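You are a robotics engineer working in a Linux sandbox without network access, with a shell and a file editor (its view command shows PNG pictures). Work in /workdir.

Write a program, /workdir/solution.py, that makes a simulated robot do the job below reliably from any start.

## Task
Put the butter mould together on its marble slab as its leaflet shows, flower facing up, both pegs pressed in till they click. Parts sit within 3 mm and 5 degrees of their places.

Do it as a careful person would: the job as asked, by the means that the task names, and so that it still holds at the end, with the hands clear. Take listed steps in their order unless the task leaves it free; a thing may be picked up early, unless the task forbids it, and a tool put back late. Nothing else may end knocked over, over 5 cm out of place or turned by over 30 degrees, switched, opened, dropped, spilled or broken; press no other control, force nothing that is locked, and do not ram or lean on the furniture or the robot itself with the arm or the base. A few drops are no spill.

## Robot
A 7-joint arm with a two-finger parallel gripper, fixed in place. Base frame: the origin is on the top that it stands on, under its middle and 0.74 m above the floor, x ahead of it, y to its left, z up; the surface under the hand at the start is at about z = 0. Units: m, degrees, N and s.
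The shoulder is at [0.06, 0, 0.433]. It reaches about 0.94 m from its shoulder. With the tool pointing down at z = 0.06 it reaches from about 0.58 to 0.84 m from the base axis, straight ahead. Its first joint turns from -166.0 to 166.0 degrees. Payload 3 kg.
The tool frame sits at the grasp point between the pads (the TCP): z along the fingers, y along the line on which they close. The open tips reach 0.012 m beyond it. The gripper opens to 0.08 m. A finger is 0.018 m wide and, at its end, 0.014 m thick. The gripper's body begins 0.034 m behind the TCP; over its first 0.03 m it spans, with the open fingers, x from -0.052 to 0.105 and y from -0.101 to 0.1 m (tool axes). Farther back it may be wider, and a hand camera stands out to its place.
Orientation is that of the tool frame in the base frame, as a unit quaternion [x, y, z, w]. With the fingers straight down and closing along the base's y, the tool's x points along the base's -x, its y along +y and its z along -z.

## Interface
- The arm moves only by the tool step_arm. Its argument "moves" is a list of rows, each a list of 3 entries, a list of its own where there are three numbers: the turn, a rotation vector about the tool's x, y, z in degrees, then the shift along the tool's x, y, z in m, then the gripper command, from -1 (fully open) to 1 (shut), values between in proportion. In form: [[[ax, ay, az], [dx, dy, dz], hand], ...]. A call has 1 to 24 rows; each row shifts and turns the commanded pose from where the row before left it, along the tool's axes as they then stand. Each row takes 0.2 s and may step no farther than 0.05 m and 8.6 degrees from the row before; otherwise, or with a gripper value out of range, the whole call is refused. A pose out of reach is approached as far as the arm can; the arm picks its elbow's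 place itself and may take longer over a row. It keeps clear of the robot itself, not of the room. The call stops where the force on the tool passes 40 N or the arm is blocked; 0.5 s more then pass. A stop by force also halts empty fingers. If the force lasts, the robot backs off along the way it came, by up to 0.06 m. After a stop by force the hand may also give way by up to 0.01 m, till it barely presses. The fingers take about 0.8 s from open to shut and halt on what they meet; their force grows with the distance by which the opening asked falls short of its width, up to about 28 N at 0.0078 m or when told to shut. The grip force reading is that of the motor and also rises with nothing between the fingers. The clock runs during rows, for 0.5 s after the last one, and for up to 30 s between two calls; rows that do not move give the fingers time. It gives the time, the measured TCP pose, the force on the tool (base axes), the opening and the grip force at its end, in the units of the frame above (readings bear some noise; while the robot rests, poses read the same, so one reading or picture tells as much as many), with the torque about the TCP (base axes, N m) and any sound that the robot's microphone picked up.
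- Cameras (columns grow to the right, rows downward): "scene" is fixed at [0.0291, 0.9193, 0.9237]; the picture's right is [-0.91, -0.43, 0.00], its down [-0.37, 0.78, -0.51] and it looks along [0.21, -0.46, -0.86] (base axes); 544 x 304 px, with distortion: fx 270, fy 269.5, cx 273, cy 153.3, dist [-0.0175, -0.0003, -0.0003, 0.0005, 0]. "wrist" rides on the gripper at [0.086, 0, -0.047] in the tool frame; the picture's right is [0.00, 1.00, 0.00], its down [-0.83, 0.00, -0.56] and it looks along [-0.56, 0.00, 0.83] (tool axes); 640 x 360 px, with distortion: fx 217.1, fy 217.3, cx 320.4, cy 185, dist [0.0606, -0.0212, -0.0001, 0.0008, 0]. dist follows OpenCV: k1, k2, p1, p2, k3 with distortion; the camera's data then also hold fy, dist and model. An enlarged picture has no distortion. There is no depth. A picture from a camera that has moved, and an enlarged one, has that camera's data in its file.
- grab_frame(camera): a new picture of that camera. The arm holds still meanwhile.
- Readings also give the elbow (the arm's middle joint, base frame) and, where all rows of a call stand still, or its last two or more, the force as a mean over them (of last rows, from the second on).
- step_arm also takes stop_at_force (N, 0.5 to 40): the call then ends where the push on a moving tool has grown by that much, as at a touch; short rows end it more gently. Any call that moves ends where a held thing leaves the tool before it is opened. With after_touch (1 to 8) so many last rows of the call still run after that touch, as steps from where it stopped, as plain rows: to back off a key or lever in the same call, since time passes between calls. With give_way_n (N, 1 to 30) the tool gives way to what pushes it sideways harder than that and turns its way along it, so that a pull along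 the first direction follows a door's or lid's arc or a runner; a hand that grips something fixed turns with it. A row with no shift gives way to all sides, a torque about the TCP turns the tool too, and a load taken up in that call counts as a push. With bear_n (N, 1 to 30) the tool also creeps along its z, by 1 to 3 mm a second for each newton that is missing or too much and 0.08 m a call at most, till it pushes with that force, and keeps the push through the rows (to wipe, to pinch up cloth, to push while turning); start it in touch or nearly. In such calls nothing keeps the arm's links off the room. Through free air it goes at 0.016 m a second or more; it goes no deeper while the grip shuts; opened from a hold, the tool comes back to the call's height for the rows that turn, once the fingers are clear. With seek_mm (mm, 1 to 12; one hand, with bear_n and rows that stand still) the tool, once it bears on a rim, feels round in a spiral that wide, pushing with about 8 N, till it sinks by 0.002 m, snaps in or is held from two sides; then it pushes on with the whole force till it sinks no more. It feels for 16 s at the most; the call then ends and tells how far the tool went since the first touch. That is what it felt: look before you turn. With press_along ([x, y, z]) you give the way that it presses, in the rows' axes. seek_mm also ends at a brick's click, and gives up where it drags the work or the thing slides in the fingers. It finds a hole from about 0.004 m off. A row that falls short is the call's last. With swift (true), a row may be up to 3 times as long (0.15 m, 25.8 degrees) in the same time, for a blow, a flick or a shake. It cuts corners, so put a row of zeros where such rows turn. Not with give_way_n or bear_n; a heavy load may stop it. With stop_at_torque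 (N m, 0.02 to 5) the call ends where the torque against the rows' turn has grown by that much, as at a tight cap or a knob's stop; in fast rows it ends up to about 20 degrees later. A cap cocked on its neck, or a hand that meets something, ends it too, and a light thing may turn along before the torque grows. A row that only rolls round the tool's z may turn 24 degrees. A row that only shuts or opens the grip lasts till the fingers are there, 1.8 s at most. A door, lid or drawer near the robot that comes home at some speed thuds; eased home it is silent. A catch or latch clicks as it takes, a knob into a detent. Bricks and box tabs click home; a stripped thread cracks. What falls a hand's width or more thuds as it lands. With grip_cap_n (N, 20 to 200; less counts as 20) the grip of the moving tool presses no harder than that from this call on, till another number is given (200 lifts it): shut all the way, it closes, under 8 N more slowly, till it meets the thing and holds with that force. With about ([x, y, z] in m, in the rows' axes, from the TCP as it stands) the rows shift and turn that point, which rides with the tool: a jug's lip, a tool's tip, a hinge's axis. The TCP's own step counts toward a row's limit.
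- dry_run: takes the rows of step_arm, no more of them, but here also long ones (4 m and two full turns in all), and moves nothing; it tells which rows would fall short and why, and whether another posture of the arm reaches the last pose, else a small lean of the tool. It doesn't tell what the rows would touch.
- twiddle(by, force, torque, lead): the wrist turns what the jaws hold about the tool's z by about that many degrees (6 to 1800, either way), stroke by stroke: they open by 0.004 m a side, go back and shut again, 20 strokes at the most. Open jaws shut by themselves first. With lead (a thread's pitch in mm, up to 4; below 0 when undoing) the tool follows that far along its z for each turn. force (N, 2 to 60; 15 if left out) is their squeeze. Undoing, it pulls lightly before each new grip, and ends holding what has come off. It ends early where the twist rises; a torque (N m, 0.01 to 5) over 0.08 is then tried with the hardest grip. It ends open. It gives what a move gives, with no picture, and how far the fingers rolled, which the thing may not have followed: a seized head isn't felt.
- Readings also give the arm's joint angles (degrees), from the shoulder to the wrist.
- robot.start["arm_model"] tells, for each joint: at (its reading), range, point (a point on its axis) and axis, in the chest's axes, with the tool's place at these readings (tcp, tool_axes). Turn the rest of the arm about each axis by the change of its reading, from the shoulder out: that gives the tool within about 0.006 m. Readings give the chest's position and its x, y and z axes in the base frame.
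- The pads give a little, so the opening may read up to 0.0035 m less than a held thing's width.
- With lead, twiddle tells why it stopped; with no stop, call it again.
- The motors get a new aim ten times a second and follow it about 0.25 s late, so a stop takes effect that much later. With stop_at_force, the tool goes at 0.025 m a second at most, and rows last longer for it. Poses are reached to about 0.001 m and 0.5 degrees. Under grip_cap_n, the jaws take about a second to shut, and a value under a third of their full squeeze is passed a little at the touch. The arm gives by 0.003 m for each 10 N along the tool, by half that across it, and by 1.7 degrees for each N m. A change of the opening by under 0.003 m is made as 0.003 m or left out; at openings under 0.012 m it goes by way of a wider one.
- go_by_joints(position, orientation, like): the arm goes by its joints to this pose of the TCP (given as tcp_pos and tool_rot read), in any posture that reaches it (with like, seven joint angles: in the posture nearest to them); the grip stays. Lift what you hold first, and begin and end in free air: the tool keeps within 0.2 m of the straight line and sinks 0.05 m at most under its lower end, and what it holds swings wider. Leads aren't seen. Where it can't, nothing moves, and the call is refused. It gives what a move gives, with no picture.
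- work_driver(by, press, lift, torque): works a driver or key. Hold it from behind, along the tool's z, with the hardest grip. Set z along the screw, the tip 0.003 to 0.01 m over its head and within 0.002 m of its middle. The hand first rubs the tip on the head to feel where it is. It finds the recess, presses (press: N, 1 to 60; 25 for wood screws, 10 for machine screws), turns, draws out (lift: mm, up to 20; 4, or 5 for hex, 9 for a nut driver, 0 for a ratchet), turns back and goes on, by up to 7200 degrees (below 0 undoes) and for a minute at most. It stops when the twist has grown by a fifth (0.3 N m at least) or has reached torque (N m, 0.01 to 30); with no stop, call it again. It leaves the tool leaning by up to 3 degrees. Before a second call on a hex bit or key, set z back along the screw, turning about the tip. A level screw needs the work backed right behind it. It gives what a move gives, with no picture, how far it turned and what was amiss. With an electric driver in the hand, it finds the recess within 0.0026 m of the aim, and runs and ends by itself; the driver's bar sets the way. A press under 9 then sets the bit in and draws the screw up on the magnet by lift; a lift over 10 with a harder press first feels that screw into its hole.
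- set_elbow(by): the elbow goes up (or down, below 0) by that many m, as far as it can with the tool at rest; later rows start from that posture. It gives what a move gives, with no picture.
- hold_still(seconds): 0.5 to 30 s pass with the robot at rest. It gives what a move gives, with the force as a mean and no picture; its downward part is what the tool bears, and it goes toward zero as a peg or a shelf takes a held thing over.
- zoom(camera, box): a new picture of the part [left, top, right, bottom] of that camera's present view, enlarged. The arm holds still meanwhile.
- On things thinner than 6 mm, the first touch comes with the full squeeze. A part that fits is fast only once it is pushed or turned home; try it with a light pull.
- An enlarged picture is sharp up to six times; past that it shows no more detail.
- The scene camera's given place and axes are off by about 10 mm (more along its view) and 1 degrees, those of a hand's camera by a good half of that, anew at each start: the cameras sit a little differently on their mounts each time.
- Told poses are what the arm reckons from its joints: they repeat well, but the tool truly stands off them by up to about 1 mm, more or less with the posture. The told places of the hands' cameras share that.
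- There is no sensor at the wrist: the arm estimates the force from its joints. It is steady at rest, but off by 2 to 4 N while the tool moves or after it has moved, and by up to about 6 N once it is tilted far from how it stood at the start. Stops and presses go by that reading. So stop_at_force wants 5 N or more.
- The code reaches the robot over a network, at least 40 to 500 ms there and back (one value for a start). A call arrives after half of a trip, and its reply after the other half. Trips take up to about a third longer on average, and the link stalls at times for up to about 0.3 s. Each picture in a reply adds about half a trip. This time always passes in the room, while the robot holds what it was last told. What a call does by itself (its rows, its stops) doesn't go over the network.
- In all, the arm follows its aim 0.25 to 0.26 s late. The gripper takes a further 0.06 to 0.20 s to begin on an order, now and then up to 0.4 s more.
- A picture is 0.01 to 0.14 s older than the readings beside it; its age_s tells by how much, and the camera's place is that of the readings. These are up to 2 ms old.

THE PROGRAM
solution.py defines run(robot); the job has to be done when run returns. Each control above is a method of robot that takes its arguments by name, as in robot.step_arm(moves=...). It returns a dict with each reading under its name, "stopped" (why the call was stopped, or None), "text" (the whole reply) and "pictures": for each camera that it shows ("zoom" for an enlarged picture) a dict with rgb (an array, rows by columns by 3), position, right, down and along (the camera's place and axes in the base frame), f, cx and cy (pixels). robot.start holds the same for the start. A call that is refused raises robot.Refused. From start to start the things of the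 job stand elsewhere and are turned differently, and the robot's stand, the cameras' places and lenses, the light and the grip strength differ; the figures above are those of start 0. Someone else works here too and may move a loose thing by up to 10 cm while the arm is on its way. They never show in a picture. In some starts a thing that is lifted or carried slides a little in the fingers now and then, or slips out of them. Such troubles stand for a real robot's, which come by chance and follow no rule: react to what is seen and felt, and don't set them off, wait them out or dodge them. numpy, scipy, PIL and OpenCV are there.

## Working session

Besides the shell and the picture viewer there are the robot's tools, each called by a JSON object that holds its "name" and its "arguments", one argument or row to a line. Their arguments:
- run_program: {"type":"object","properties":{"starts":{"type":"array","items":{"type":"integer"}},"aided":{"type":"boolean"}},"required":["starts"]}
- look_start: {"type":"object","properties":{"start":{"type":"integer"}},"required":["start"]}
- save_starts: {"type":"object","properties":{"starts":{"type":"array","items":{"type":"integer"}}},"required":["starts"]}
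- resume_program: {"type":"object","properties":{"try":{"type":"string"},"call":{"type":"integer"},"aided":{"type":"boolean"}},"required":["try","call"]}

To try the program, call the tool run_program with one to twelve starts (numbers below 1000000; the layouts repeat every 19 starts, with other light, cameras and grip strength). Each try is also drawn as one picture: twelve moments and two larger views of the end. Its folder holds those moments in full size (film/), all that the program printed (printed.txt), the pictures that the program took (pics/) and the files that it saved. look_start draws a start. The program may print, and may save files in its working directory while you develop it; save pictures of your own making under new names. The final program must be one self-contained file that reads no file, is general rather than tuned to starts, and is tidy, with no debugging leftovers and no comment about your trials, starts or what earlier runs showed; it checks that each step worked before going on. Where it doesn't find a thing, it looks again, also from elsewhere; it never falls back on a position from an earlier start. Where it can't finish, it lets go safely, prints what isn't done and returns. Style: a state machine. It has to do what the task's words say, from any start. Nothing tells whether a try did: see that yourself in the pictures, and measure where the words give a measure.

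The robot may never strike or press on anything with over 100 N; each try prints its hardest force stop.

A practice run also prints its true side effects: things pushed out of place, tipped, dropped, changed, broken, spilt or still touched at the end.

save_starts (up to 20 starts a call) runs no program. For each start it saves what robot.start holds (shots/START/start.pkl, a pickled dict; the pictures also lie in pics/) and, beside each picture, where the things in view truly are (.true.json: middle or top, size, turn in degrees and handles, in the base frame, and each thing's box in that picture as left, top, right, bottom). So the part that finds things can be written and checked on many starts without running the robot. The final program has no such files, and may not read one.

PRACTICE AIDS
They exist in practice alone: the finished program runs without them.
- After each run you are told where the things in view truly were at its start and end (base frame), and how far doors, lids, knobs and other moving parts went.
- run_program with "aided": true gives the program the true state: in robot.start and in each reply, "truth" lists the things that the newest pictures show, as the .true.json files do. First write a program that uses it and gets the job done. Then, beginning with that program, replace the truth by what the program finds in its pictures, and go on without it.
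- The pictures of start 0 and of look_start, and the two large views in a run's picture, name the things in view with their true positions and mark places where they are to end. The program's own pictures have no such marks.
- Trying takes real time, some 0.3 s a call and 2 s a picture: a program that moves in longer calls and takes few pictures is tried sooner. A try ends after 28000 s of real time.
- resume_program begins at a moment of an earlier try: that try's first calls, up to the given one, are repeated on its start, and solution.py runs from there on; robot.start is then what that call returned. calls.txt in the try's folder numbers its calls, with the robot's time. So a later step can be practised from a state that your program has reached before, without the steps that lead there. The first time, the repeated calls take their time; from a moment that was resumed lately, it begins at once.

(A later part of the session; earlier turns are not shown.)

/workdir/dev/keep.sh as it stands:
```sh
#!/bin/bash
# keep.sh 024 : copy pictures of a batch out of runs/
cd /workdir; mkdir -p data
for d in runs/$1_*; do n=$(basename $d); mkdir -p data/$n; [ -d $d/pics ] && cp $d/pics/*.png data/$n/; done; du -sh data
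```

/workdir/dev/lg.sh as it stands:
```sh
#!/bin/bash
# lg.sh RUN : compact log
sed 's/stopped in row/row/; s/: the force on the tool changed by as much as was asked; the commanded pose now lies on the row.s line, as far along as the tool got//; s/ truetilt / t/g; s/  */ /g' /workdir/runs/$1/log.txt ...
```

{"name": "run_program", "arguments": {
  "starts": [1,5,9,13,15,18,12,17,26,22,20,37],
  "aided": true
}}

```text
start 1: the program ran to its end; ended at 855 s after 379 calls; force stops 0; side effects: bm yoke1 is still touched; bm peg2 is still touched; picture: runs/025_start1/film.png
truly, at the start (base frame, m): grooved marble slab middle [0.253, 0.133, 0.012], turned -87.0 degrees; long mould board middle [0.242, 0.396, 0.047], turned -92.0 degrees; short mould board middle [0.184, 0.453, 0.043], turned -92.0 degrees; walnut yoke middle [0.219, -0.163, 0.022], turned -90.0 degrees; long mould board middle [0.302, 0.395, 0.047], turned 88.0 degrees; short mould board middle [0.181, 0.343, 0.043], turned -92.0 degrees; walnut yoke middle [0.219, -0.213, 0.022], turned -90.0 degrees; carved flower print middle [0.199, -0.066, 0.015], turned -90.0 degrees; butter plunger middle [0.294, -0.066, 0.054], turned -90.0 degrees; boxwood peg middle [0.309, -0.163, 0.06], turned -180.0 degrees; boxwood peg middle [0.309, -0.213, 0.06], turned -180.0 degrees; mould board rack middle [0.242, 0.396, 0.009], turned -92.0 degrees; butter mould leaflet middle [0.486, 0.121, 0.133], turned -89.0 degrees
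truly, at the end (base frame, m): grooved marble slab middle [0.253, 0.133, 0.012], turned -87.0 degrees; long mould board middle [0.219, 0.132, 0.055], turned -87.0 degrees; short mould board middle [0.249, 0.193, 0.059], turned -177.0 degrees; walnut yoke middle [0.258, 0.051, 0.086], turned 93.0 degrees; long mould board middle [0.287, 0.136, 0.055], turned 93.0 degrees; short mould board middle [0.256, 0.073, 0.059], turned -177.0 degrees; walnut yoke middle [0.249, 0.215, 0.086], turned -87.0 degrees; carved flower print middle [0.254, 0.133, 0.027], turned 93.0 degrees; butter plunger middle [-0.019, 0.472, 0.046], turned 11.0 degrees; boxwood peg middle [0.248, 0.215, 0.069], turned -86.0 degrees; boxwood peg middle [0.258, 0.051, 0.08], turned -107.0 degrees; mould parts board middle [0.249, -0.118, 0.017], turned -90.0 degrees; butter mould leaflet middle [0.486, 0.121, 0.133], turned -89.0 degrees; mould board rack middle [0.242, 0.396, 0.009], turned -92.0 degrees; teal swim shorts middle [0.495, -0.321, 0.031], its own corners (two of the hem, then the upper outer ends) [[0.452, -0.289, 0.001], [0.481, -0.401, 0.001], [0.528, -0.363, 0.004], [0.549, -0.328, 0.001]], the middle of its top edge [0.605, -0.344, 0.02], 24% lying open
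insert: the long board does not go into its place
insert: the long board does not go into its place
ion.py", line 2025, in call
    if time.time() - T0 > LIMIT: raise SystemError('out of real time')
                                 ^^^^^^^^^^^^^^^^^^^^^^^^^^^^^^^^^^^^^
SystemError: out of real time

calls 380 sim 855.0 real 4521 cpu 254 setbacks 4

start 5: the program ran to its end; ended at 679 s after 299 calls; force stops 0; side effects: none; picture: runs/025_start5/film.png
truly, at the start (base frame, m): grooved marble slab middle [0.292, 0.175, 0.012], turned -87.0 degrees; long mould board middle [0.298, 0.442, 0.047], turned -90.0 degrees; short mould board middle [0.238, 0.497, 0.043], turned -90.0 degrees; walnut yoke middle [0.28, -0.12, 0.022], turned -90.0 degrees; long mould board middle [0.358, 0.442, 0.047], turned 90.0 degrees; short mould board middle [0.238, 0.387, 0.043], turned -90.0 degrees; walnut yoke middle [0.28, -0.17, 0.022], turned -90.0 degrees; carved flower print middle [0.26, -0.023, 0.015], turned -90.0 degrees; butter plunger middle [0.355, -0.023, 0.054], turned -90.0 degrees; boxwood peg middle [0.37, -0.12, 0.06], turned 180.0 degrees; boxwood peg middle [0.37, -0.17, 0.06], turned 180.0 degrees; butter mould leaflet middle [0.544, 0.162, 0.133], turned -91.0 degrees; mould parts board middle [0.31, -0.075, 0.017], turned -90.0 degrees; teal swim shorts middle [0.545, -0.271, 0.031], its own corners (two of the hem, then the upper outer ends) [[0.502, -0.239, 0.001], [0.531, -0.351, 0.001], [0.578, -0.313, 0.004], [0.599, -0.278, 0.001]], the middle of its top edge [0.655, -0.294, 0.02], 24% lying open
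truly, at the end (base frame, m): grooved marble slab middle [0.292, 0.175, 0.012], turned -87.0 degrees; long mould board middle [0.257, 0.173, 0.055], turned -87.0 degrees; short mould board middle [0.289, 0.234, 0.059], turned -177.0 degrees; walnut yoke middle [0.296, 0.092, 0.086], turned -87.0 degrees; long mould board middle [0.325, 0.176, 0.055], turned 93.0 degrees; short mould board middle [0.294, 0.114, 0.059], turned -177.0 degrees; walnut yoke middle [0.288, 0.256, 0.086], turned -87.0 degrees; butter plunger middle [0.291, 0.174, 0.08], turned -87.0 degrees; boxwood peg middle [0.295, 0.093, 0.069], turned -109.0 degrees; boxwood peg middle [0.288, 0.257, 0.069], turned -151.0 degrees; butter mould leaflet middle [0.544, 0.162, 0.133], turned -91.0 degrees; mould board rack middle [0.297, 0.442, 0.009], turned -90.0 degrees; mould parts board middle [0.31, -0.075, 0.017], turned -90.0 degrees
grip: the fingers did not close squarely on the yoke
calls 299 sim 679.0 real 3739 cpu 162 setbacks 1

start 9: the program ran to its end; ended at 632 s after 285 calls; force stops 1, the hardest at 40 N; side effects: none; picture: runs/025_start9/film.png
truly, at the start (base frame, m): grooved marble slab middle [0.303, -0.123, 0.012], turned 38.0 degrees; long mould board middle [0.495, 0.082, 0.047], turned -130.0 degrees; short mould board middle [0.485, 0.162, 0.043], turned -130.0 degrees; walnut yoke middle [0.078, -0.318, 0.022], turned -135.0 degrees; long mould board middle [0.541, 0.043, 0.047], turned 50.0 degrees; short mould board middle [0.414, 0.078, 0.043], turned -130.0 degrees; walnut yoke middle [0.042, -0.354, 0.022], turned -135.0 degrees; carved flower print middle [0.132, -0.235, 0.015], turned -135.0 degrees; butter plunger middle [0.232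, -0.322, 0.054], turned 45.0 degrees; boxwood peg middle [0.141, -0.382, 0.06], turned 135.0 degrees; boxwood peg middle [0.106, -0.417, 0.06], turned 135.0 degrees; mould board rack middle [0.495, 0.082, 0.009], turned -130.0 degrees; yellow t-shirt middle [0.804, 0.029, 0.032], its own corners (two of the hem, then the upper outer ends) [[0.745, 0.082, 0.001], [0.802, 0.037, 0.001], [0.77, -0.075, 0.001], [0.82, 0.122, 0.001]], the middle of its top edge [0.848, -0.046, 0.005], 20% lying open; butter mould leaflet middle [0.474, -0.29, 0.133], turned -135.0 degrees
truly, at the end (base frame, m): grooved marble slab middle [0.303, -0.123, 0.012], turned 38.0 degrees; long mould board middle [0.282, -0.096, 0.055], turned -142.0 degrees; short mould board middle [0.351, -0.086, 0.059], turned -52.0 degrees; walnut yoke middle [0.238, -0.173, 0.086], turned -143.0 degrees; long mould board middle [0.324, -0.15, 0.055], turned 37.0 degrees; short mould board middle [0.255, -0.159, 0.059], turned 128.0 degrees; walnut yoke middle [0.368, -0.073, 0.086], turned -143.0 degrees; butter plunger middle [0.304, -0.124, 0.08], turned 37.0 degrees; boxwood peg middle [0.238, -0.173, 0.069], turned 82.0 degrees; boxwood peg middle [0.368, -0.073, 0.069], turned 146.0 degrees; butter mould leaflet middle [0.474, -0.29, 0.133], turned -135.0 degrees; mould board rack middle [0.496, 0.081, 0.009], turned -130.0 degrees; mould parts board middle [0.131, -0.308, 0.017], turned -135.0 degrees
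approach: the long board is not where it was
calls 285 sim 630.9 real 3552 cpu 183 setbacks 1

start 13: the program ran to its end; ended at 508 s after 266 calls; force stops 0; side effects: none; picture: runs/025_start13/film.png
truly, at the start (base frame, m): grooved marble slab middle [0.314, -0.124, 0.012], turned -137.0 degrees; long mould board middle [0.491, 0.053, 0.047], turned -135.0 degrees; short mould board middle [0.488, 0.134, 0.043], turned -135.0 degrees; walnut yoke middle [0.078, -0.318, 0.022], turned -135.0 degrees; long mould board middle [0.534, 0.011, 0.047], turned 45.0 degrees; short mould board middle [0.41, 0.057, 0.043], turned -135.0 degrees; walnut yoke middle [0.031, -0.381, 0.018], turned -22.0 degrees; carved flower print middle [0.132, -0.235, 0.015], turned -135.0 degrees; butter plunger middle [0.199, -0.303, 0.054], turned -135.0 degrees; boxwood peg middle [0.141, -0.382, 0.06], turned 135.0 degrees; boxwood peg middle [0.106, -0.417, 0.06], turned 135.0 degrees; butter mould leaflet middle [0.42, -0.34, 0.133], turned -137.0 degrees; mould parts board middle [0.131, -0.308, 0.017], turned -135.0 degrees; mould board rack middle [0.491, 0.053, 0.009], turned -135.0 degrees
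truly, at the end (base frame, m): grooved marble slab middle [0.314, -0.124, 0.012], turned -137.0 degrees; long mould board middle [0.29, -0.099, 0.055], turned -137.0 degrees; short mould board middle [0.27, -0.165, 0.059], turned 133.0 degrees; walnut yoke middle [0.254, -0.18, 0.086], turned -137.0 degrees; long mould board middle [0.337, -0.149, 0.055], turned 43.0 degrees; short mould board middle [0.358, -0.083, 0.059], turned -47.0 degrees; walnut yoke middle [0.374, -0.068, 0.086], turned 43.0 degrees; butter plunger middle [0.314, -0.124, 0.08], turned -137.0 degrees; boxwood peg middle [0.254, -0.18, 0.069], turned 148.0 degrees; boxwood peg middle [0.374, -0.068, 0.069], turned 178.0 degrees; butter mould leaflet middle [0.42, -0.34, 0.133], turned -137.0 degrees; mould parts board middle [0.131, -0.308, 0.017], turned -135.0 degrees; mould board rack middle [0.491, 0.053, 0.009], turned -135.0 degrees
calls 266 sim 507.8 real 3059 cpu 157 setbacks 0

start 15: the program ran to its end; ended at 785 s after 360 calls; force stops 0; side effects: none; picture: runs/025_start15/film.png
truly, at the start (base frame, m): grooved marble slab middle [0.293, -0.131, 0.012], turned 133.0 degrees; long mould board middle [0.502, 0.085, 0.047], turned -145.0 degrees; short mould board middle [0.512, 0.166, 0.043], turned -145.0 degrees; walnut yoke middle [0.078, -0.318, 0.022], turned -135.0 degrees; long mould board middle [0.536, 0.036, 0.047], turned 35.0 degrees; short mould board middle [0.422, 0.103, 0.043], turned -145.0 degrees; walnut yoke middle [0.042, -0.354, 0.022], turned -135.0 degrees; carved flower print middle [0.132, -0.235, 0.015], turned -135.0 degrees; butter plunger middle [0.24, -0.278, 0.054], turned 163.0 degrees; boxwood peg middle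 [0.141, -0.382, 0.06], turned 135.0 degrees; boxwood peg middle [0.106, -0.417, 0.06], turned 135.0 degrees; mould parts board middle [0.131, -0.308, 0.017], turned -135.0 degrees; butter mould leaflet middle [0.474, -0.29, 0.133], turned -135.0 degrees; teal swim shorts middle [0.159, -0.612, 0.031], its own corners (two of the hem, then the upper outer ends) [[0.151, -0.559, 0.001], [0.092, -0.659, 0.001], [0.153, -0.665, 0.004], [0.191, -0.655, 0.001]], the middle of its top edge [0.22, -0.706, 0.02], 24% lying open
truly, at the end (base frame, m): grooved marble slab middle [0.293, -0.131, 0.012], turned 133.0 degrees; long mould board middle [0.317, -0.108, 0.055], turned 133.0 degrees; short mould board middle [0.333, -0.176, 0.059], turned -137.0 degrees; walnut yoke middle [0.238, -0.07, 0.092], turned 133.0 degrees; long mould board middle [0.264, -0.158, 0.055], turned -47.0 degrees; short mould board middle [0.251, -0.088, 0.059], turned -137.0 degrees; walnut yoke middle [0.35, -0.189, 0.092], turned -47.0 degrees; carved flower print middle [0.292, -0.131, 0.027], turned -47.0 degrees; butter plunger middle [-0.06, -0.472, 0.046], turned 76.0 degrees; boxwood peg middle [0.141, -0.382, 0.06], turned 135.0 degrees; boxwood peg middle [0.406, 0.28, 0.007], turned -156.0 degrees; butter mould leaflet middle [0.474, -0.29, 0.133], turned -135.0 degrees; mould parts board middle [0.131, -0.307, 0.017], turned -135.0 degrees; mould board rack middle [0.501, 0.085, 0.009], turned -145.0 degrees
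align: the part slipped out of the fingers
approach: the long board is not where it was
bring: the part slipped out of the fingers
insert: the peg does not go into its place
inspect: a yoke is not in its place
make_room: there is no way to take the yoke
approach: the yoke is not where it was
^^^^^^^^^^^^^^^^^^^^^^^^^^^^^^^^^^^^^^^^^^^^^^^^^^
  File "solution.py", line 1222, in uncovered
    parts = self.covers(parts[0])
                        ~~~~~^^^
IndexError: list index out of range

calls 360 sim 784.7 real 4109 cpu 325 setbacks 18

start 18: the program ran to its end; ended at 844 s after 420 calls; force stops 0; side effects: none; picture: runs/025_start18/film.png
truly, at the start (base frame, m): grooved marble slab middle [0.279, -0.048, 0.012], turned 124.0 degrees; long mould board middle [0.45, 0.102, 0.047], turned -128.0 degrees; short mould board middle [0.437, 0.182, 0.043], turned -128.0 degrees; walnut yoke middle [0.045, -0.269, 0.022], turned -138.0 degrees; long mould board middle [0.498, 0.065, 0.047], turned 52.0 degrees; short mould board middle [0.369, 0.095, 0.043], turned -128.0 degrees; walnut yoke middle [0.001, -0.31, 0.022], turned 45.0 degrees; carved flower print middle [0.105, -0.19, 0.015], turned -138.0 degrees; butter plunger middle [0.185, -0.27, 0.054], turned -127.0 degrees; boxwood peg middle [0.105, -0.337, 0.06], turned 132.0 degrees; boxwood peg middle [0.068, -0.37, 0.06], turned 132.0 degrees; butter mould leaflet middle [0.417, -0.278, 0.133], turned -136.0 degrees; mould parts board middle [0.099, -0.262, 0.017], turned -138.0 degrees; teal swim shorts middle [0.124, -0.577, 0.031], its own corners (two of the hem, then the upper outer ends) [[0.115, -0.524, 0.001], [0.057, -0.624, 0.001], [0.117, -0.63, 0.004], [0.156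, -0.62, 0.001]], the middle of its top edge [0.185, -0.671, 0.02], 24% lying open
truly, at the end (base frame, m): grooved marble slab middle [0.279, -0.048, 0.012], turned 124.0 degrees; long mould board middle [0.307, -0.029, 0.055], turned 124.0 degrees; short mould board middle [0.313, -0.098, 0.059], turned -146.0 degrees; walnut yoke middle [0.233, 0.02, 0.086], turned 124.0 degrees; long mould board middle [0.251, -0.067, 0.055], turned -56.0 degrees; short mould board middle [0.245, 0.001, 0.059], turned -146.0 degrees; walnut yoke middle [0.326, -0.116, 0.086], turned 124.0 degrees; butter plunger middle [0.279, -0.048, 0.08], turned -57.0 degrees; boxwood peg middle [0.326, -0.116, 0.069], turned 169.0 degrees; boxwood peg middle [0.233, 0.019, 0.069], turned 109.0 degrees; butter mould leaflet middle [0.417, -0.278, 0.133], turned -136.0 degrees; mould board rack middle [0.45, 0.102, 0.009], turned -128.0 degrees; mould parts board middle [0.099, -0.262, 0.017], turned -138.0 degrees
grip: the flower print is out of reach
grip: the flower print is out of reach
grip: the flower print is out of reach
bring: the part slipped out of the fingers
insert: the peg does not go into its place
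calls 420 sim 843.0 real 4480 cpu 231 setbacks 5

start 12: the program ran to its end; ended at 529 s after 273 calls; force stops 0; side effects: none; picture: runs/025_start12/film.png
truly, at the start (base frame, m): grooved marble slab middle [0.311, 0.179, 0.012], turned -85.0 degrees; long mould board middle [0.312, 0.437, 0.047], turned -89.0 degrees; short mould board middle [0.251, 0.491, 0.043], turned -89.0 degrees; walnut yoke middle [0.28, -0.12, 0.022], turned -90.0 degrees; long mould board middle [0.372, 0.437, 0.047], turned 91.0 degrees; short mould board middle [0.253, 0.381, 0.043], turned -89.0 degrees; walnut yoke middle [0.28, -0.17, 0.022], turned -90.0 degrees; carved flower print middle [0.26, -0.023, 0.015], turned -90.0 degrees; butter plunger middle [0.399, -0.028, 0.054], turned -85.0 degrees; boxwood peg middle [0.37, -0.12, 0.06], turned 180.0 degrees; boxwood peg middle [0.37, -0.17, 0.06], turned 180.0 degrees; mould parts board middle [0.31, -0.075, 0.017], turned -90.0 degrees; teal swim shorts middle [0.545, -0.271, 0.031], its own corners (two of the hem, then the upper outer ends) [[0.502, -0.239, 0.001], [0.531, -0.351, 0.001], [0.578, -0.313, 0.004], [0.599, -0.278, 0.001]], the middle of its top edge [0.655, -0.294, 0.02], 24% lying open; butter mould leaflet middle [0.537, 0.275, 0.133], turned -89.0 degrees
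truly, at the end (base frame, m): grooved marble slab middle [0.311, 0.179, 0.012], turned -86.0 degrees; long mould board middle [0.278, 0.176, 0.055], turned -85.0 degrees; short mould board middle [0.307, 0.239, 0.059], turned -175.0 degrees; walnut yoke middle [0.318, 0.097, 0.086], turned -85.0 degrees; long mould board middle [0.345, 0.182, 0.055], turned 94.0 degrees; short mould board middle [0.316, 0.119, 0.059], turned -176.0 degrees; walnut yoke middle [0.305, 0.261, 0.086], turned -86.0 degrees; butter plunger middle [0.311, 0.179, 0.08], turned -86.0 degrees; boxwood peg middle [0.318, 0.098, 0.069], turned -180.0 degrees; boxwood peg middle [0.305, 0.261, 0.069], turned -147.0 degrees; butter mould leaflet middle [0.537, 0.275, 0.133], turned -89.0 degrees; mould board rack middle [0.312, 0.437, 0.009], turned -89.0 degrees; mould parts board middle [0.31, -0.075, 0.017], turned -90.0 degrees
calls 273 sim 528.6 real 3203 cpu 147 setbacks 0

start 17: the program ran to its end; ended at 547 s after 291 calls; force stops 0; side effects: none; picture: runs/025_start17/film.png
truly, at the start (base frame, m): grooved marble slab middle [0.31, 0.48, 0.012], turned -90.0 degrees; long mould board middle [0.296, 0.735, 0.047], turned -97.0 degrees; short mould board middle [0.243, 0.797, 0.043], turned -97.0 degrees; walnut yoke middle [0.28, 0.18, 0.022], turned -90.0 degrees; long mould board middle [0.356, 0.728, 0.047], turned 83.0 degrees; short mould board middle [0.23, 0.688, 0.043], turned -97.0 degrees; walnut yoke middle [0.28, 0.13, 0.022], turned -90.0 degrees; carved flower print middle [0.26, 0.277, 0.015], turned -90.0 degrees; butter plunger middle [0.358, 0.251, 0.054], turned 180.0 degrees; boxwood peg middle [0.37, 0.18, 0.06], turned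 180.0 degrees; boxwood peg middle [0.37, 0.13, 0.06], turned 180.0 degrees; mould parts board middle [0.31, 0.225, 0.017], turned -90.0 degrees; butter mould leaflet middle [0.538, 0.492, 0.133], turned -89.0 degrees; teal swim shorts middle [0.545, 0.029, 0.031], its own corners (two of the hem, then the upper outer ends) [[0.502, 0.061, 0.001], [0.532, -0.051, 0.001], [0.578, -0.013, 0.004], [0.599, 0.022, 0.001]], the middle of its top edge [0.655, 0.006, 0.02], 24% lying open
truly, at the end (base frame, m): grooved marble slab middle [0.31, 0.48, 0.012], turned -90.0 degrees; long mould board middle [0.276, 0.48, 0.055], turned -90.0 degrees; short mould board middle [0.31, 0.42, 0.059], turned 0.0 degrees; walnut yoke middle [0.31, 0.562, 0.086], turned -90.0 degrees; long mould board middle [0.344, 0.48, 0.055], turned 90.0 degrees; short mould board middle [0.31, 0.54, 0.059], turned 180.0 degrees; walnut yoke middle [0.31, 0.398, 0.086], turned -90.0 degrees; butter plunger middle [0.31, 0.48, 0.08], turned 90.0 degrees; boxwood peg middle [0.31, 0.398, 0.069], turned 178.0 degrees; boxwood peg middle [0.31, 0.562, 0.069], turned 174.0 degrees; butter mould leaflet middle [0.538, 0.492, 0.133], turned -89.0 degrees; mould board rack middle [0.296, 0.735, 0.009], turned -97.0 degrees; mould parts board middle [0.31, 0.225, 0.017], turned -90.0 degrees
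calls 291 sim 546.2 real 3318 cpu 160 setbacks 0

start 26: the program ran to its end; ended at 606 s after 272 calls; force stops 0; side effects: none; picture: runs/025_start26/film.png
truly, at the start (base frame, m): grooved marble slab middle [0.329, 0.185, 0.012], turned 90.0 degrees; long mould board middle [0.3, 0.461, 0.047], turned -93.0 degrees; short mould board middle [0.243, 0.519, 0.043], turned -93.0 degrees; walnut yoke middle [0.28, -0.12, 0.022], turned -90.0 degrees; long mould board middle [0.36, 0.458, 0.047], turned 87.0 degrees; short mould board middle [0.237, 0.41, 0.043], turned -93.0 degrees; walnut yoke middle [0.28, -0.17, 0.022], turned -90.0 degrees; carved flower print middle [0.26, -0.023, 0.015], turned -90.0 degrees; butter plunger middle [0.399, -0.033, 0.054], turned 92.0 degrees; boxwood peg middle [0.37, -0.12, 0.06], turned -180.0 degrees; boxwood peg middle [0.37, -0.17, 0.06], turned -180.0 degrees; butter mould leaflet middle [0.54, 0.18, 0.133], turned -90.0 degrees; mould parts board middle [0.31, -0.075, 0.017], turned -90.0 degrees; teal swim shorts middle [0.545, -0.27, 0.031], its own corners (two of the hem, then the upper outer ends) [[0.502, -0.239, 0.001], [0.532, -0.351, 0.001], [0.578, -0.312, 0.004], [0.599, -0.278, 0.001]], the middle of its top edge [0.655, -0.294, 0.02], 24% lying open
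truly, at the end (base frame, m): grooved marble slab middle [0.342, 0.182, 0.012], turned 83.0 degrees; long mould board middle [0.308, 0.187, 0.055], turned -97.0 degrees; short mould board middle [0.349, 0.241, 0.059], turned 172.0 degrees; walnut yoke middle [0.331, 0.101, 0.086], turned -97.0 degrees; long mould board middle [0.375, 0.177, 0.055], turned 83.0 degrees; short mould board middle [0.333, 0.122, 0.059], turned -7.0 degrees; walnut yoke middle [0.353, 0.27, 0.093], turned -97.0 degrees; carved flower print middle [0.342, 0.182, 0.027], turned -97.0 degrees; butter plunger middle [0.399, -0.033, 0.054], turned 92.0 degrees; boxwood peg middle [0.041, 0.47, 0.052], turned -85.0 degrees; boxwood peg middle [0.346, 0.229, 0.101], turned 174.0 degrees; mould board rack middle [0.3, 0.461, 0.009], turned -93.0 degrees
bring: the part slipped out of the fingers
align: the mould does not look as it should
inspect: the slab is not where it was
inspect: there is no place to look from
choose: there is no way to bring the peg to its place
choose: there is no way to bring the peg to its place
choose: there is no way to bring the peg to its place
choose: there is no way to bring the peg to its place
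choose: there is no way to bring the peg to its place
choose: there is no way to bring the peg to its place
not done: a peg is not in its place
not done: a plunger is not in its place
calls 272 sim 606.0 real 3700 cpu 201 setbacks 34

start 22: the program ran to its end; ended at 587 s after 287 calls; force stops 1, the hardest at 41 N; side effects: none; picture: runs/025_start22/film.png
truly, at the start (base frame, m): grooved marble slab middle [0.325, -0.078, 0.012], turned -128.0 degrees; long mould board middle [0.54, 0.101, 0.047], turned -134.0 degrees; short mould board middle [0.536, 0.183, 0.043], turned -134.0 degrees; walnut yoke middle [0.113, -0.283, 0.022], turned -135.0 degrees; long mould board middle [0.583, 0.059, 0.047], turned 46.0 degrees; short mould board middle [0.459, 0.104, 0.043], turned -134.0 degrees; walnut yoke middle [0.078, -0.318, 0.022], turned -135.0 degrees; carved flower print middle [0.168, -0.2, 0.015], turned -135.0 degrees; butter plunger middle [0.235, -0.267, 0.054], turned -135.0 degrees; boxwood peg middle [0.177, -0.346, 0.06], turned 135.0 degrees; boxwood peg middle [0.141, -0.382, 0.06], turned 135.0 degrees; mould board rack middle [0.54, 0.101, 0.009], turned -134.0 degrees; butter mould leaflet middle [0.49, -0.269, 0.133], turned -138.0 degrees
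truly, at the end (base frame, m): grooved marble slab middle [0.325, -0.078, 0.012], turned -128.0 degrees; long mould board middle [0.299, -0.057, 0.055], turned -128.0 degrees; short mould board middle [0.363, -0.032, 0.059], turned -38.0 degrees; walnut yoke middle [0.376, -0.014, 0.086], turned -128.0 degrees; long mould board middle [0.352, -0.099, 0.055], turned 52.0 degrees; short mould board middle [0.288, -0.126, 0.059], turned 142.0 degrees; walnut yoke middle [0.275, -0.143, 0.086], turned -128.0 degrees; butter plunger middle [0.325, -0.079, 0.08], turned -128.0 degrees; boxwood peg middle [0.275, -0.143, 0.069], turned 129.0 degrees; boxwood peg middle [0.376, -0.014, 0.069], turned 160.0 degrees; butter mould leaflet middle [0.49, -0.269, 0.133], turned -138.0 degrees; mould board rack middle [0.54, 0.101, 0.009], turned -134.0 degrees; mould parts board middle [0.166, -0.272, 0.017], turned -135.0 degrees
approach: the long board is not where it was
calls 287 sim 587.3 real 3385 cpu 183 setbacks 1

start 20: the program ran to its end; ended at 861 s after 408 calls; force stops 0; side effects: bm yoke1 is still touched; picture: runs/025_start20/film.png
truly, at the start (base frame, m): grooved marble slab middle [0.253, 0.133, 0.012], turned -87.0 degrees; long mould board middle [0.242, 0.396, 0.047], turned -92.0 degrees; short mould board middle [0.184, 0.453, 0.043], turned -92.0 degrees; walnut yoke middle [0.219, -0.163, 0.022], turned -90.0 degrees; long mould board middle [0.302, 0.395, 0.047], turned 88.0 degrees; short mould board middle [0.181, 0.343, 0.043], turned -92.0 degrees; walnut yoke middle [0.219, -0.213, 0.022], turned -90.0 degrees; carved flower print middle [0.199, -0.066, 0.015], turned -90.0 degrees; butter plunger middle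 [0.294, -0.066, 0.054], turned -90.0 degrees; boxwood peg middle [0.309, -0.163, 0.06], turned -180.0 degrees; boxwood peg middle [0.309, -0.213, 0.06], turned -180.0 degrees; butter mould leaflet middle [0.486, 0.121, 0.133], turned -89.0 degrees; teal swim shorts middle [0.495, -0.321, 0.031], its own corners (two of the hem, then the upper outer ends) [[0.452, -0.289, 0.001], [0.481, -0.401, 0.001], [0.528, -0.363, 0.004], [0.549, -0.328, 0.001]], the middle of its top edge [0.605, -0.344, 0.02], 24% lying open; mould parts board middle [0.249, -0.118, 0.017], turned -90.0 degrees
truly, at the end (base frame, m): grooved marble slab middle [0.253, 0.133, 0.012], turned -87.0 degrees; long mould board middle [0.287, 0.135, 0.055], turned 93.0 degrees; short mould board middle [0.257, 0.073, 0.059], turned -177.0 degrees; walnut yoke middle [0.258, 0.051, 0.113], turned 93.0 degrees; long mould board middle [0.219, 0.131, 0.055], turned -87.0 degrees; short mould board middle [0.25, 0.193, 0.059], turned -177.0 degrees; walnut yoke middle [0.248, 0.214, 0.086], turned -87.0 degrees; carved flower print middle [0.253, 0.133, 0.027], turned 93.0 degrees; butter plunger middle [-0.019, 0.472, 0.046], turned -81.0 degrees; boxwood peg middle [0.309, -0.163, 0.06], turned -180.0 degrees; boxwood peg middle [0.309, -0.213, 0.06], turned -180.0 degrees; butter mould leaflet middle [0.486, 0.121, 0.133], turned -89.0 degrees; mould parts board middle [0.249, -0.118, 0.017], turned -90.0 degrees; mould board rack middle [0.242, 0.396, 0.009], turned -92.0 degrees; teal swim shorts middle [0.495, -0.321, 0.031], its own corners (two of the hem, then the upper outer ends) [[0.452, -0.289, 0.001], [0.481, -0.401, 0.001], [0.528, -0.363, 0.004], [0.549, -0.328, 0.001]], the middle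 of its top edge [0.605, -0.344, 0.02], 24% lying open
insert: the short board does not go into its place
inspect: a flower print is not in its place
ion.py", line 2025, in call
    if time.time() - T0 > LIMIT: raise SystemError('out of real time')
                                 ^^^^^^^^^^^^^^^^^^^^^^^^^^^^^^^^^^^^^
SystemError: out of real time

calls 409 sim 861.2 real 4503 cpu 260 setbacks 5

start 37: the program ran to its end; ended at 827 s after 434 calls; force stops 0; side effects: bm peg2 is still touched; picture: runs/025_start37/film.png
truly, at the start (base frame, m): grooved marble slab middle [0.279, -0.048, 0.012], turned 124.0 degrees; long mould board middle [0.45, 0.102, 0.047], turned -128.0 degrees; short mould board middle [0.437, 0.182, 0.043], turned -128.0 degrees; walnut yoke middle [0.045, -0.269, 0.022], turned -138.0 degrees; long mould board middle [0.498, 0.065, 0.047], turned 52.0 degrees; short mould board middle [0.369, 0.095, 0.043], turned -128.0 degrees; walnut yoke middle [0.001, -0.31, 0.022], turned 45.0 degrees; carved flower print middle [0.105, -0.19, 0.015], turned -138.0 degrees; butter plunger middle [0.185, -0.27, 0.054], turned -127.0 degrees; boxwood peg middle [0.105, -0.337, 0.06], turned 132.0 degrees; boxwood peg middle [0.068, -0.37, 0.06], turned 132.0 degrees; butter mould leaflet middle [0.417, -0.278, 0.133], turned -136.0 degrees; mould board rack middle [0.45, 0.102, 0.009], turned -128.0 degrees; mould parts board middle [0.099, -0.262, 0.017], turned -138.0 degrees
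truly, at the end (base frame, m): grooved marble slab middle [0.279, -0.048, 0.012], turned 124.0 degrees; long mould board middle [0.251, -0.067, 0.055], turned -56.0 degrees; short mould board middle [0.313, -0.098, 0.059], turned -146.0 degrees; walnut yoke middle [0.233, 0.019, 0.086], turned 124.0 degrees; long mould board middle [0.308, -0.029, 0.055], turned 124.0 degrees; short mould board middle [0.246, 0.002, 0.059], turned -146.0 degrees; walnut yoke middle [0.326, -0.116, 0.086], turned 124.0 degrees; carved flower print middle [0.279, -0.048, 0.027], turned -56.0 degrees; butter plunger middle [0.163, -0.248, 0.054], turned -130.0 degrees; boxwood peg middle [0.326, -0.116, 0.069], turned 168.0 degrees; boxwood peg middle [0.233, 0.019, 0.069], turned 138.0 degrees; mould board rack middle [0.45, 0.102, 0.009], turned -128.0 degrees; mould parts board middle [0.099, -0.261, 0.017], turned -139.0 degrees; butter mould leaflet middle [0.417, -0.278, 0.133], turned -136.0 degrees
approach: the long board is not where it was
insert: the long board does not go into its place
insert: the long board does not go into its place
approach: the long board is not where it was
ion.py", line 2025, in call
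    if time.time() - T0 > LIMIT: raise SystemError('out of real time')
                                 ^^^^^^^^^^^^^^^^^^^^^^^^^^^^^^^^^^^^^
SystemError: out of real time

calls 435 sim 826.6 real 4504 cpu 290 setbacks 4
```

```bash
cd /workdir; dev/keep.sh 025; ls runs | grep 025; dev/lg.sh 025_start1 200 | grep -v '^ *\(slab\|tray\|leaflet\|peg\|yoke\|plunger\|flower\|long\|short\) ' | sed -n '1,75p'
```

```text
856M	data
025_start1
025_start12
025_start13
025_start15
025_start17
025_start18
025_start20
025_start22
025_start26
025_start37
025_start5
025_start9
SURVEY #0 t=0 real=0
CALIBRATE #15 t=23 real=126
 mount [ 1.9 -3.4 -6.5] [-0.13, 0.1, 0.34] cast [0.009999999776482582, 0.0, -0.029999999329447746] unknown 64 leads [240 -80 34] [260 400 34] [-80 200 34] [ -90 -110 34] [490 590 34]
SEARCH #30 t=70 real=319
SEARCH #37 t=80 real=384
CHOOSE #44 t=112 real=552
MAKE_ROOM #44 t=112 real=557
 plan plunger cost 1.7 hold [ 0. 0. 80.] tilt 20 w 26 drop 0.0 rest -20.0 470.0 0.0 yaw -170.3 tilt 0.0 q [-30. 20. 14. 165. 44. 13. 0.] [ 93. 35. 4. 128. 29. 31. 30.]
APPROACH #44 t=112 real=590
GRIP #48 t=150 real=721
 width 24.7 q [-29. 21. 14. 165. 45. 13. -1.]
BRING #51 t=158 real=747
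PUT_DOWN #56 t=167 real=810
 #57 step_arm stopped=row 12 heard=None f=[-0.4, 0.5, 0.7] tcp=[-20.3 471.7 81.9] w=24.5 q=[ 91. 35. 6. 128. 26. 31. 32.]
CHOOSE #59 t=175 real=846
MAKE_ROOM #59 t=175 real=850
 plan flower print cost 5.7 hold [22.4 4.4 29.6] tilt 20 w 0 drop 0.0 rest 279.1 -37.5 9.0 yaw 90.1 tilt 0.9 q [ -14. 45. -10. 147. -150. -9. -38.] [ -11. 33. 5. 165. 4. 2. -176.]
APPROACH #59 t=175 real=854
DRAG #64 t=192 real=922
 #67 step_arm stopped=row 10 heard=None f=[-0.9, -0.6, 2.1] tcp=[193.2 -43.7 36.7] w=0.0 q=[ -17. 45. -10. 148. -150. -8. -40.]
SEARCH #69 t=205 real=984
CHOOSE #78 t=221 real=1076
 plan flower print cost 7.2 hold [15. 0. 19.5] tilt 30 w 54 drop 2 seat q [ -2. 36. -0. 155. -82. 27. 22.] [ 20. 33. 1. 159. 124. 35. -20.]
APPROACH #78 t=221 real=1076
GRIP #82 t=248 real=1176
 width 53.3 q [ -2. 36. -0. 155. -82. 27. 22.]
BRING #85 t=256 real=1206
ALIGN #91 t=266 real=1276
 #93 sup 0.86 0.75 off [-1. -0.4 34.6] [ 0.2 -0.2 0.1] hold [15.5 -0.2 18.2] 30.1 slab 253.6 132.8 -0.1 yaw 93.4 tilt 0.3 [err [ 0.3 -0.5 -0.5] -0 t0] [err [ 0.6 -0.3 -0.1] 0 t0]
 #96 sup 0.85 0.80 off [-0.4 -0. 13.3] [0.2 0. 0.2] hold [15.5 -0.1 18.1] 30.1 slab 253.4 132.7 0.1 yaw 93.4 tilt 0.2 [err [ 0.5 -1. 0.4] -0 t0] [err [ 0.5 -0.4 0.1] 0 t0]
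INSERT #96 t=272 real=1331
 ends [0.7 0.4 0. ] q [ 19. 33. 2. 159. 125. 35. -21.]
RELEASE #97 t=277 real=1353
VERIFY #99 t=280 real=1367
 !! check flower print [ 0. -0.1 0. ] 0.3 0.89 214 203
CHOOSE #100 t=280 real=1372
 plan long board cost 1.3 hold [ 0. 0. 66.] tilt 20 w 12 drop 0.0 seat q [ 61. 36. -1. 127. -15. 36. -14.] [ 44. 23. -14. 161. -63. 14. 0.]
APPROACH #100 t=280 real=1374
GRIP #106 t=292 real=1424
 width 12.0 q [ 60. 36. -0. 127. -16. 36. -14.]
BRING #109 t=299 real=1450
ALIGN #112 t=303 real=1482
 #114 sup 0.82 0.75 off [-0.4 -0.6 46.2] [-0. -0.1 -0.1] hold [-1.1 0.3 64.9] 20.0 slab 253.1 132.1 -0.3 yaw 93.3 tilt 0.1 [err [ 0.5 -0.7 -0.2] 0 t0] [err [ 0.1 -0.9 -0.3] 0 t0]
 #117 sup 0.82 0.71 off [ 0.3 -0.7 25.7] [-0.2 -0.2 -0.2] hold [-1.1 0.3 65. ] 20.0 slab 253.2 132.2 -0.2 yaw 93.3 tilt 0.1 [err [ 0.5 -1.2 -0.5] 0 t0] [err [ 0.2 -0.8 -0.2] 0 t0]
INSERT #117 t=309 real=1541
 #118 step_arm stopped=row 10 heard=None f=[1.5, 0.7, 0.6] tcp=[286.6 136.7 80.6] w=12.0 q=[ 38. 23. -9. 160. -65. 16. 2.]
 ends [-0. -0.2 0.1] q [ 38. 23. -9. 160. -65. 16. 2.]
RELEASE #118 t=315 real=1576
VERIFY #120 t=319 real=1593
 !! check long board [-0.3 -0.1 0. ] 0.3 0.7 77 76
CHOOSE #121 t=319 real=1599
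 plan long board cost 2.5 hold [15. 0. 66.] tilt 10 w 12 drop 0.0 seat q [ 68. 33. -2. 136. -8. 21. -14.] [ 64. 32. -0. 152. 138. -7. -168.]
APPROACH #121 t=319 real=1600
GRIP #124 t=324 real=1623
 width 11.8 q [ 66. 33. -0. 136. -10. 21. -12.]
BRING #127 t=331 real=1650
 #131 go_by_joints REFUSED it found no way there; nothing moved [ 54. 2. 13. 165. 106. 4. -130.] [ 50. 23. 11. 154. 140. -15. -173.]
ALIGN #133 t=340 real=1717
 #135 sup 0.85 0.74 off [ 0.2 0.3 44. ] [ 0.1 -0.4 -0.1] hold [15.3 -0.3 67.1] 10.0 slab 253.3 132.4 -0.2 yaw 93.1 tilt 0.2 [err [ 0. -1.3 -0.2] -0 t0] [err [ 0.3 -0.6 -0.2] 0 t0]
 #138 sup 0.85 0.74 off [ 0.6 0.3 26.2] [ 0.1 -0.1 0.1] hold [15.2 -0.3 66.9] 10.1 slab 253.5 132.4 0.1 yaw 92.9 tilt 0.3 [err [ 0. -0.5 0.2] -0 t0] [err [ 0.4 -0.5 0.1] -0 t0]
INSERT #138 t=346 real=1782
 #139 step_arm stopped=row 10 heard=None f=[0.5, 0.8, -2.0] tcp=[218. 146.7 88.4] w=12.0 q=[ 66. 28. 3. 160. 107. -6. -131.]
 #140 step_arm stopped=row 3 heard=None f=[0.9, 1.1, -1.6] tcp=[218.1 147.1 87.1] w=12.0 q=[ 69. 28. 0. 160. 108. -4. -132.]
 ends [ 0.2 0.4 30.4] q [ 39. 26. 27. 160. 110. -17. -138.]
ALIGN #141 t=356 real=1846
 #143 sup 0.86 0.75 off [ 3.5 -0.2 29.5] [-0.3 -2.4 -0.1] hold [15.2 -0.3 66.8] 12.3 slab 253.3 132.4 0.0 yaw 92.9 tilt 0.4 [err [-0. -1.1 -0.6] -0 t2] [err [ 0.3 -0.5 0. ] -0 t0]
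 #146 sup 0.84 0.75 off [ 0.9 -0.2 25.9] [-0.1 -0.1 -0.1] hold [15.2 -0.3 66.9] 12.3 slab 253.6 132.3 0.1 yaw 92.9 tilt 0.4 [err [ 0.4 -1.3 -0.2] -0 t0] [err [ 0.5 -0.6 0.1] -0 t0]
INSERT #146 t=361 real=1912
 #147 step_arm stopped=row 9 heard=None f=[-0.5, 1.3, -2.0] tcp=[218.1 148.2 90.1] w=12.0 q=[ 50. 30. 18. 158. 105. -15. -130.]
 #148 step_arm stopped=row 2 heard=None f=[0.1, 1.3, -1.8] tcp=[218.6 147.9 90.1] w=12.0 q=[ 50. 30. 18. 158. 104. -15. -130.]
 ends [-0.6 0.1 29.5] q [ 38. 28. 28. 158. 113. -20. -141.]
ALIGN #149 t=371 real=1976
 #151 sup 0.81 0.76 off [ 1.7 0.6 29.6] [-0.1 -1.8 -0.1] hold [15.2 -0.3 66.6] 14.0 slab 253.6 132.5 0.0 yaw 92.9 tilt 0.3 [err [ 0.6 -0.6 0.5] -0 t2] [err [ 0.5 -0.5 0. ] -0 t0]
 #154 sup 0.83 0.77 off [ 0.6 0.1 25.9] [ 0.2 -0.3 -0.1] hold [15.2 -0.3 66.6] 14.0 slab 253.6 132.5 -0.0 yaw 92.9 tilt 0.4 [err [ 0.3 -0.5 -0.3] -0 t0] [err [ 0.6 -0.4 -0. ] -0 t0]
INSERT #154 t=376 real=2041
```

```bash
cd /workdir; cat > dev/sm.sh <<'E'
#!/bin/bash
# sm.sh RUN FROM TO [width]: log between call numbers, without listings
/workdir/dev/lg.sh $1 400 | awk -v a=$2 -v b=$3 '/^[A-Z_]+ #/{n=substr($2,2)+0} n>=a&&n<=b' | sed 's/ real=[0-9]*//; s/ slab [-0-9. ]*yaw [-0-9.]* tilt [0-9.]*//; s/heard=None //; s/step_arm stopped=//; s/\. / /g; s/\.\]/]/g' | grep -v '^\(RELEASE\|VERIFY\|CHOOSE\|BRING\|GRIP\)' | cut -c1-${4:-170}
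E
chmod +x dev/sm.sh; dev/sm.sh 025_start1 154 215; echo; for s in 1 20 37 18; do echo == $s; grep -n "plan\|!! [a-z_]*:" runs/025_start$s/log.txt | sed 's/  */ /g; s/\. / /g' | cut -c1-150 | grep -B1 '!!'; done
```

```text
INSERT #154 t=376
 #155 row 9 f=[0.6, -0.7, 1.1] tcp=[217.6 146.5 88.1] w=12.0 q=[ 46 32 21 157 105 -18 -131]
 #156 row 3 f=[0.1, -0.1, -2.2] tcp=[217.7 147.1 87.3] w=12.0 q=[ 46 33 22 157 105 -19 -132]
 !! insert: the long board does not go into its place
INSPECT #157 t=386
 #160 go_by_joints REFUSED it found no way there; nothing moved [ 36 -4 43 167 131 -27 -153] [ 41 -8 28 166 81 1 -109]
 !! check long board [-0.2 -0 0 ] 0.4 0.71 174 175
 !! check flower print [-0.3 -0.6 -0 ] 0.5 0.77 80 81
 plan long board cost 5.5 hold [15.2 -0.3 66.6] tilt 30 w 12 drop 0.0 seat q [ 37 -10 2 160 -5 60 -6] [ 64 34 -2 147 149 -12 -180]
 #171 go_by_joints REFUSED it found no way there; nothing moved [ 54 -12 4 164 91 9 -99] [ 63 -14 3 167 138 -16 -145]
 #173 posture off [ 58.3 25.3 2.6 150.2 150.9 -18.6 -183.9] [ 53.4 25.3 9.5 151.4 142.9 -19.5 -174 ]
ALIGN #174 t=417
 #176 sup 0.83 0.79 off [ 3.1 0.1 44.7] [-0.1 -2.4 0.1] hold [15.1 -0.3 66.7] 16.4 [err [-0 -0.5 0.6] 0 t2] [err [ 0.6 -0.4 0.1] 0 t0]
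 #179 sup 0.84 0.77 off [ 0.9 0.3 26.2] [ 0.2 -0.2 0.2] hold [15.1 -0.3 66.6] 16.4 [err [-0 -1.5 0.2] 0 t0] [err [ 0.5 -0.8 0.2] -0 t0]
INSERT #179 t=422
 #180 row 10 f=[1.2, 0.6, -1.2] tcp=[217.7 146.6 88 ] w=12.0 q=[ 60 34 5 148 138 -16 -167]
 #181 row 3 f=[0.5, 0.1, -1.0] tcp=[217.7 147.3 87 ] w=12.0 q=[ 60 34 5 148 138 -16 -166]
 ends [-0.3 -1 30.2] q [ 56 30 9 150 139 -20 -168]
ALIGN #182 t=432
 #184 sup 0.82 0.77 off [ 3.2 -0.6 29.9] [-0.4 -2.4 -0.3] hold [15 -0.3 66.4] 18.9 [err [ 0.7 -0.6 -0.6] -0 t2] [err [ 0.8 -0.6 -0.1] -0 t0]
 #187 sup 0.84 0.78 off [ 0.9 -0.2 25.7] [ 0 -0.1 -0.3] hold [15 -0.3 66.2] 18.9 [err [ 0.5 -1.3 0.7] -0 t1] [err [ 0.8 -0.6 0.2] -0 t0]
INSERT #187 t=437
 #188 row 9 f=[0.9, 1.7, 3.5] tcp=[219 147 90.2] w=12.0 q=[ 58 35 8 147 137 -20 -164]
 #189 row 2 f=[0.5, 1.9, -0.9] tcp=[218.6 147.5 89.8] w=12.0 q=[ 58 36 8 147 136 -21 -164]
 ends [-0.3 0.2 30 ] q [ 54 32 12 148 138 -24 -166]
ALIGN #190 t=446
 #192 sup 0.82 0.76 off [ 2.1 0.3 30.4] [-0 -0.6 -0.1] hold [14.9 -0.3 66.3] 19.6 [err [-0.2 -0.6 0.5] -0 t1] [err [ 0.6 -0.8 0.3] -0 t0]
 #195 sup 0.83 0.77 off [ 0.7 -0 26.6] [-0.1 0.1 0.3] hold [15 -0.3 66.2] 19.7 [err [ 0.1 -0.3 0.4] 0 t1] [err [ 0.8 -0.5 0.1] -0 t0]
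INSERT #195 t=450
 #196 row 9 f=[0.1, -0.6, -1.1] tcp=[217.2 147.6 88.8] w=12.0 q=[ 58 36 9 147 134 -21 -162]
 #197 row 3 f=[-1.3, 0.7, -0.1] tcp=[217.6 147.1 86.9] w=12.0 q=[ 57 36 9 147 134 -21 -161]
 !! insert: the long board does not go into its place
INSPECT #198 t=460
 #201 go_by_joints REFUSED it found no way there; nothing moved [ 52 -5 24 165 140 -26 -168] [ 55 -9 11 165 86 1 -118]
 !! check long board [-0.3 -0.1 0 ] 0.6 0.71 197 193
 !! check flower print [-0.2 -0.9 -0 ] 0.3 0.8 102 104
 plan long board cost 3.6 hold [15 -0.3 66.2] tilt 30 w 12 drop 0.0 rest 179.9 -370.1 0.0 yaw -27.0 tilt 0.0 q [ 39 -10 -6 160 0 60 2] [-66 32 -3 139 -26 26 -16]
PUT_DOWN #212 t=488
 #213 row 13 f=[-1.0, 1.0, -0.5] tcp=[ 192.3 -376.2 65.9] w=12.0 q=[-64 32 -5 140 -24 26 -17]
 plan long board cost 3.5 hold [ 0 0 66] tilt 10 w 12 drop 0.0 seat q [ -84 31 7 144 -45 16 -186] [ 67 31 -5 153 140 -5 10]
APPROACH #215 t=496
 long board 179.9 -370.5 -0.2 yaw -27.3 tilt 0.2 [err [ 0.7 -0.5 -0.2] -0 t0]

== 1
95: plan long board cost 2.5 hold [15 0 66.] tilt 10 w 12 drop 0.0 seat q [ 68 33 -2 136 -8 21 -14.] [ 64 32 -0 152 138 -7 -168.]
125: !! insert: the long board does not go into its place
131: plan long board cost 5.5 hold [15.2 -0.3 66.6] tilt 30 w 12 drop 0.0 seat q [ 37 -10 2 160 -5 60 -6.] [ 64 34 -2 147 149 -12 -180.]
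155: !! insert: the long board does not go into its place
== 20
116: plan short board cost 1.6 hold [ 0 0 58.] tilt 20 w 10 drop 0.0 seat q [ 73 30 -2 144 -11 26 -6.] [ 31 23 13 161 34 14 6.]
141: !! insert: the short board does not go into its place
147: !! inspect: a flower print is not in its place
== 37
68: plan long board cost 2.2 hold [ 0 0 66.] tilt 20 w 12 drop 0.0 seat q [ 19 31 -2 139 -22 29 -14.] [-17 23 13 163 55 13 -4.]
70: !! approach: the long board is not where it was
--
99: plan long board cost 3.3 hold [ 0 0 66.] tilt 10 w 12 drop 0.0 seat q [ -2 33 13 153 3 -13 -46.] [ -34 32 -2 151 -146 -8 -14.]
131: !! insert: the long board does not go into its place
137: plan long board cost 6.0 hold [ 0.6 -1.1 65.8] tilt 30 w 12 drop 0.0 seat q [-72 -24 49 166 37 64 6.] [ -38 29 2 154 -147 -2 -14.]
163: !! insert: the long board does not go into its place
--
175: plan long board cost 2.8 hold [ 0 0 66.] tilt 10 w 12 drop 0.0 seat q [ 48 38 8 133 41 3 96.] [ -35 32 -2 152 -145 -8 -196.]
177: !! approach: the long board is not where it was
== 18
30: plan flower print cost 5.5 hold [-30 0 17.5] tilt 10 w 54 drop 2 seat q [-114 44 8 146 -147 1 -182.] [-38 37 21 164 33 -12 4.]
36: !! grip: the flower print is out of reach
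38: plan flower print cost 5.7 hold [-30 0 17.5] tilt 10 w 54 drop 2 seat q [-117 44 9 147 -141 2 -10.] [ -32 35 7 166 -4 -12 -146.]
44: !! grip: the flower print is out of reach
46: plan flower print cost 7.9 hold [-30 0 17.5] tilt 10 w 54 drop 2 seat q [-59 39 -10 154 120 18 -50.] [-38 37 21 164 33 -12 4.]
51: !! grip: the flower print is out of reach
--
174: plan yoke cost 7.4 hold [ 0 0 33.] tilt 10 w 18 drop 3.5 seat q [ -75 35 -8 150 140 16 -174.] [ 15 24 11 160 135 -9 36.]
181: !! bring: the part slipped out of the fingers
--
223: plan peg cost 5.9 hold [ 3.9 2.2 89 ] tilt 41 w 18 drop 9 seat q [ -74 25 -4 149 -101 37 -8.] [ 17 16 -2 165 -19 39 0.]
250: !! insert: the peg does not go into its place
```

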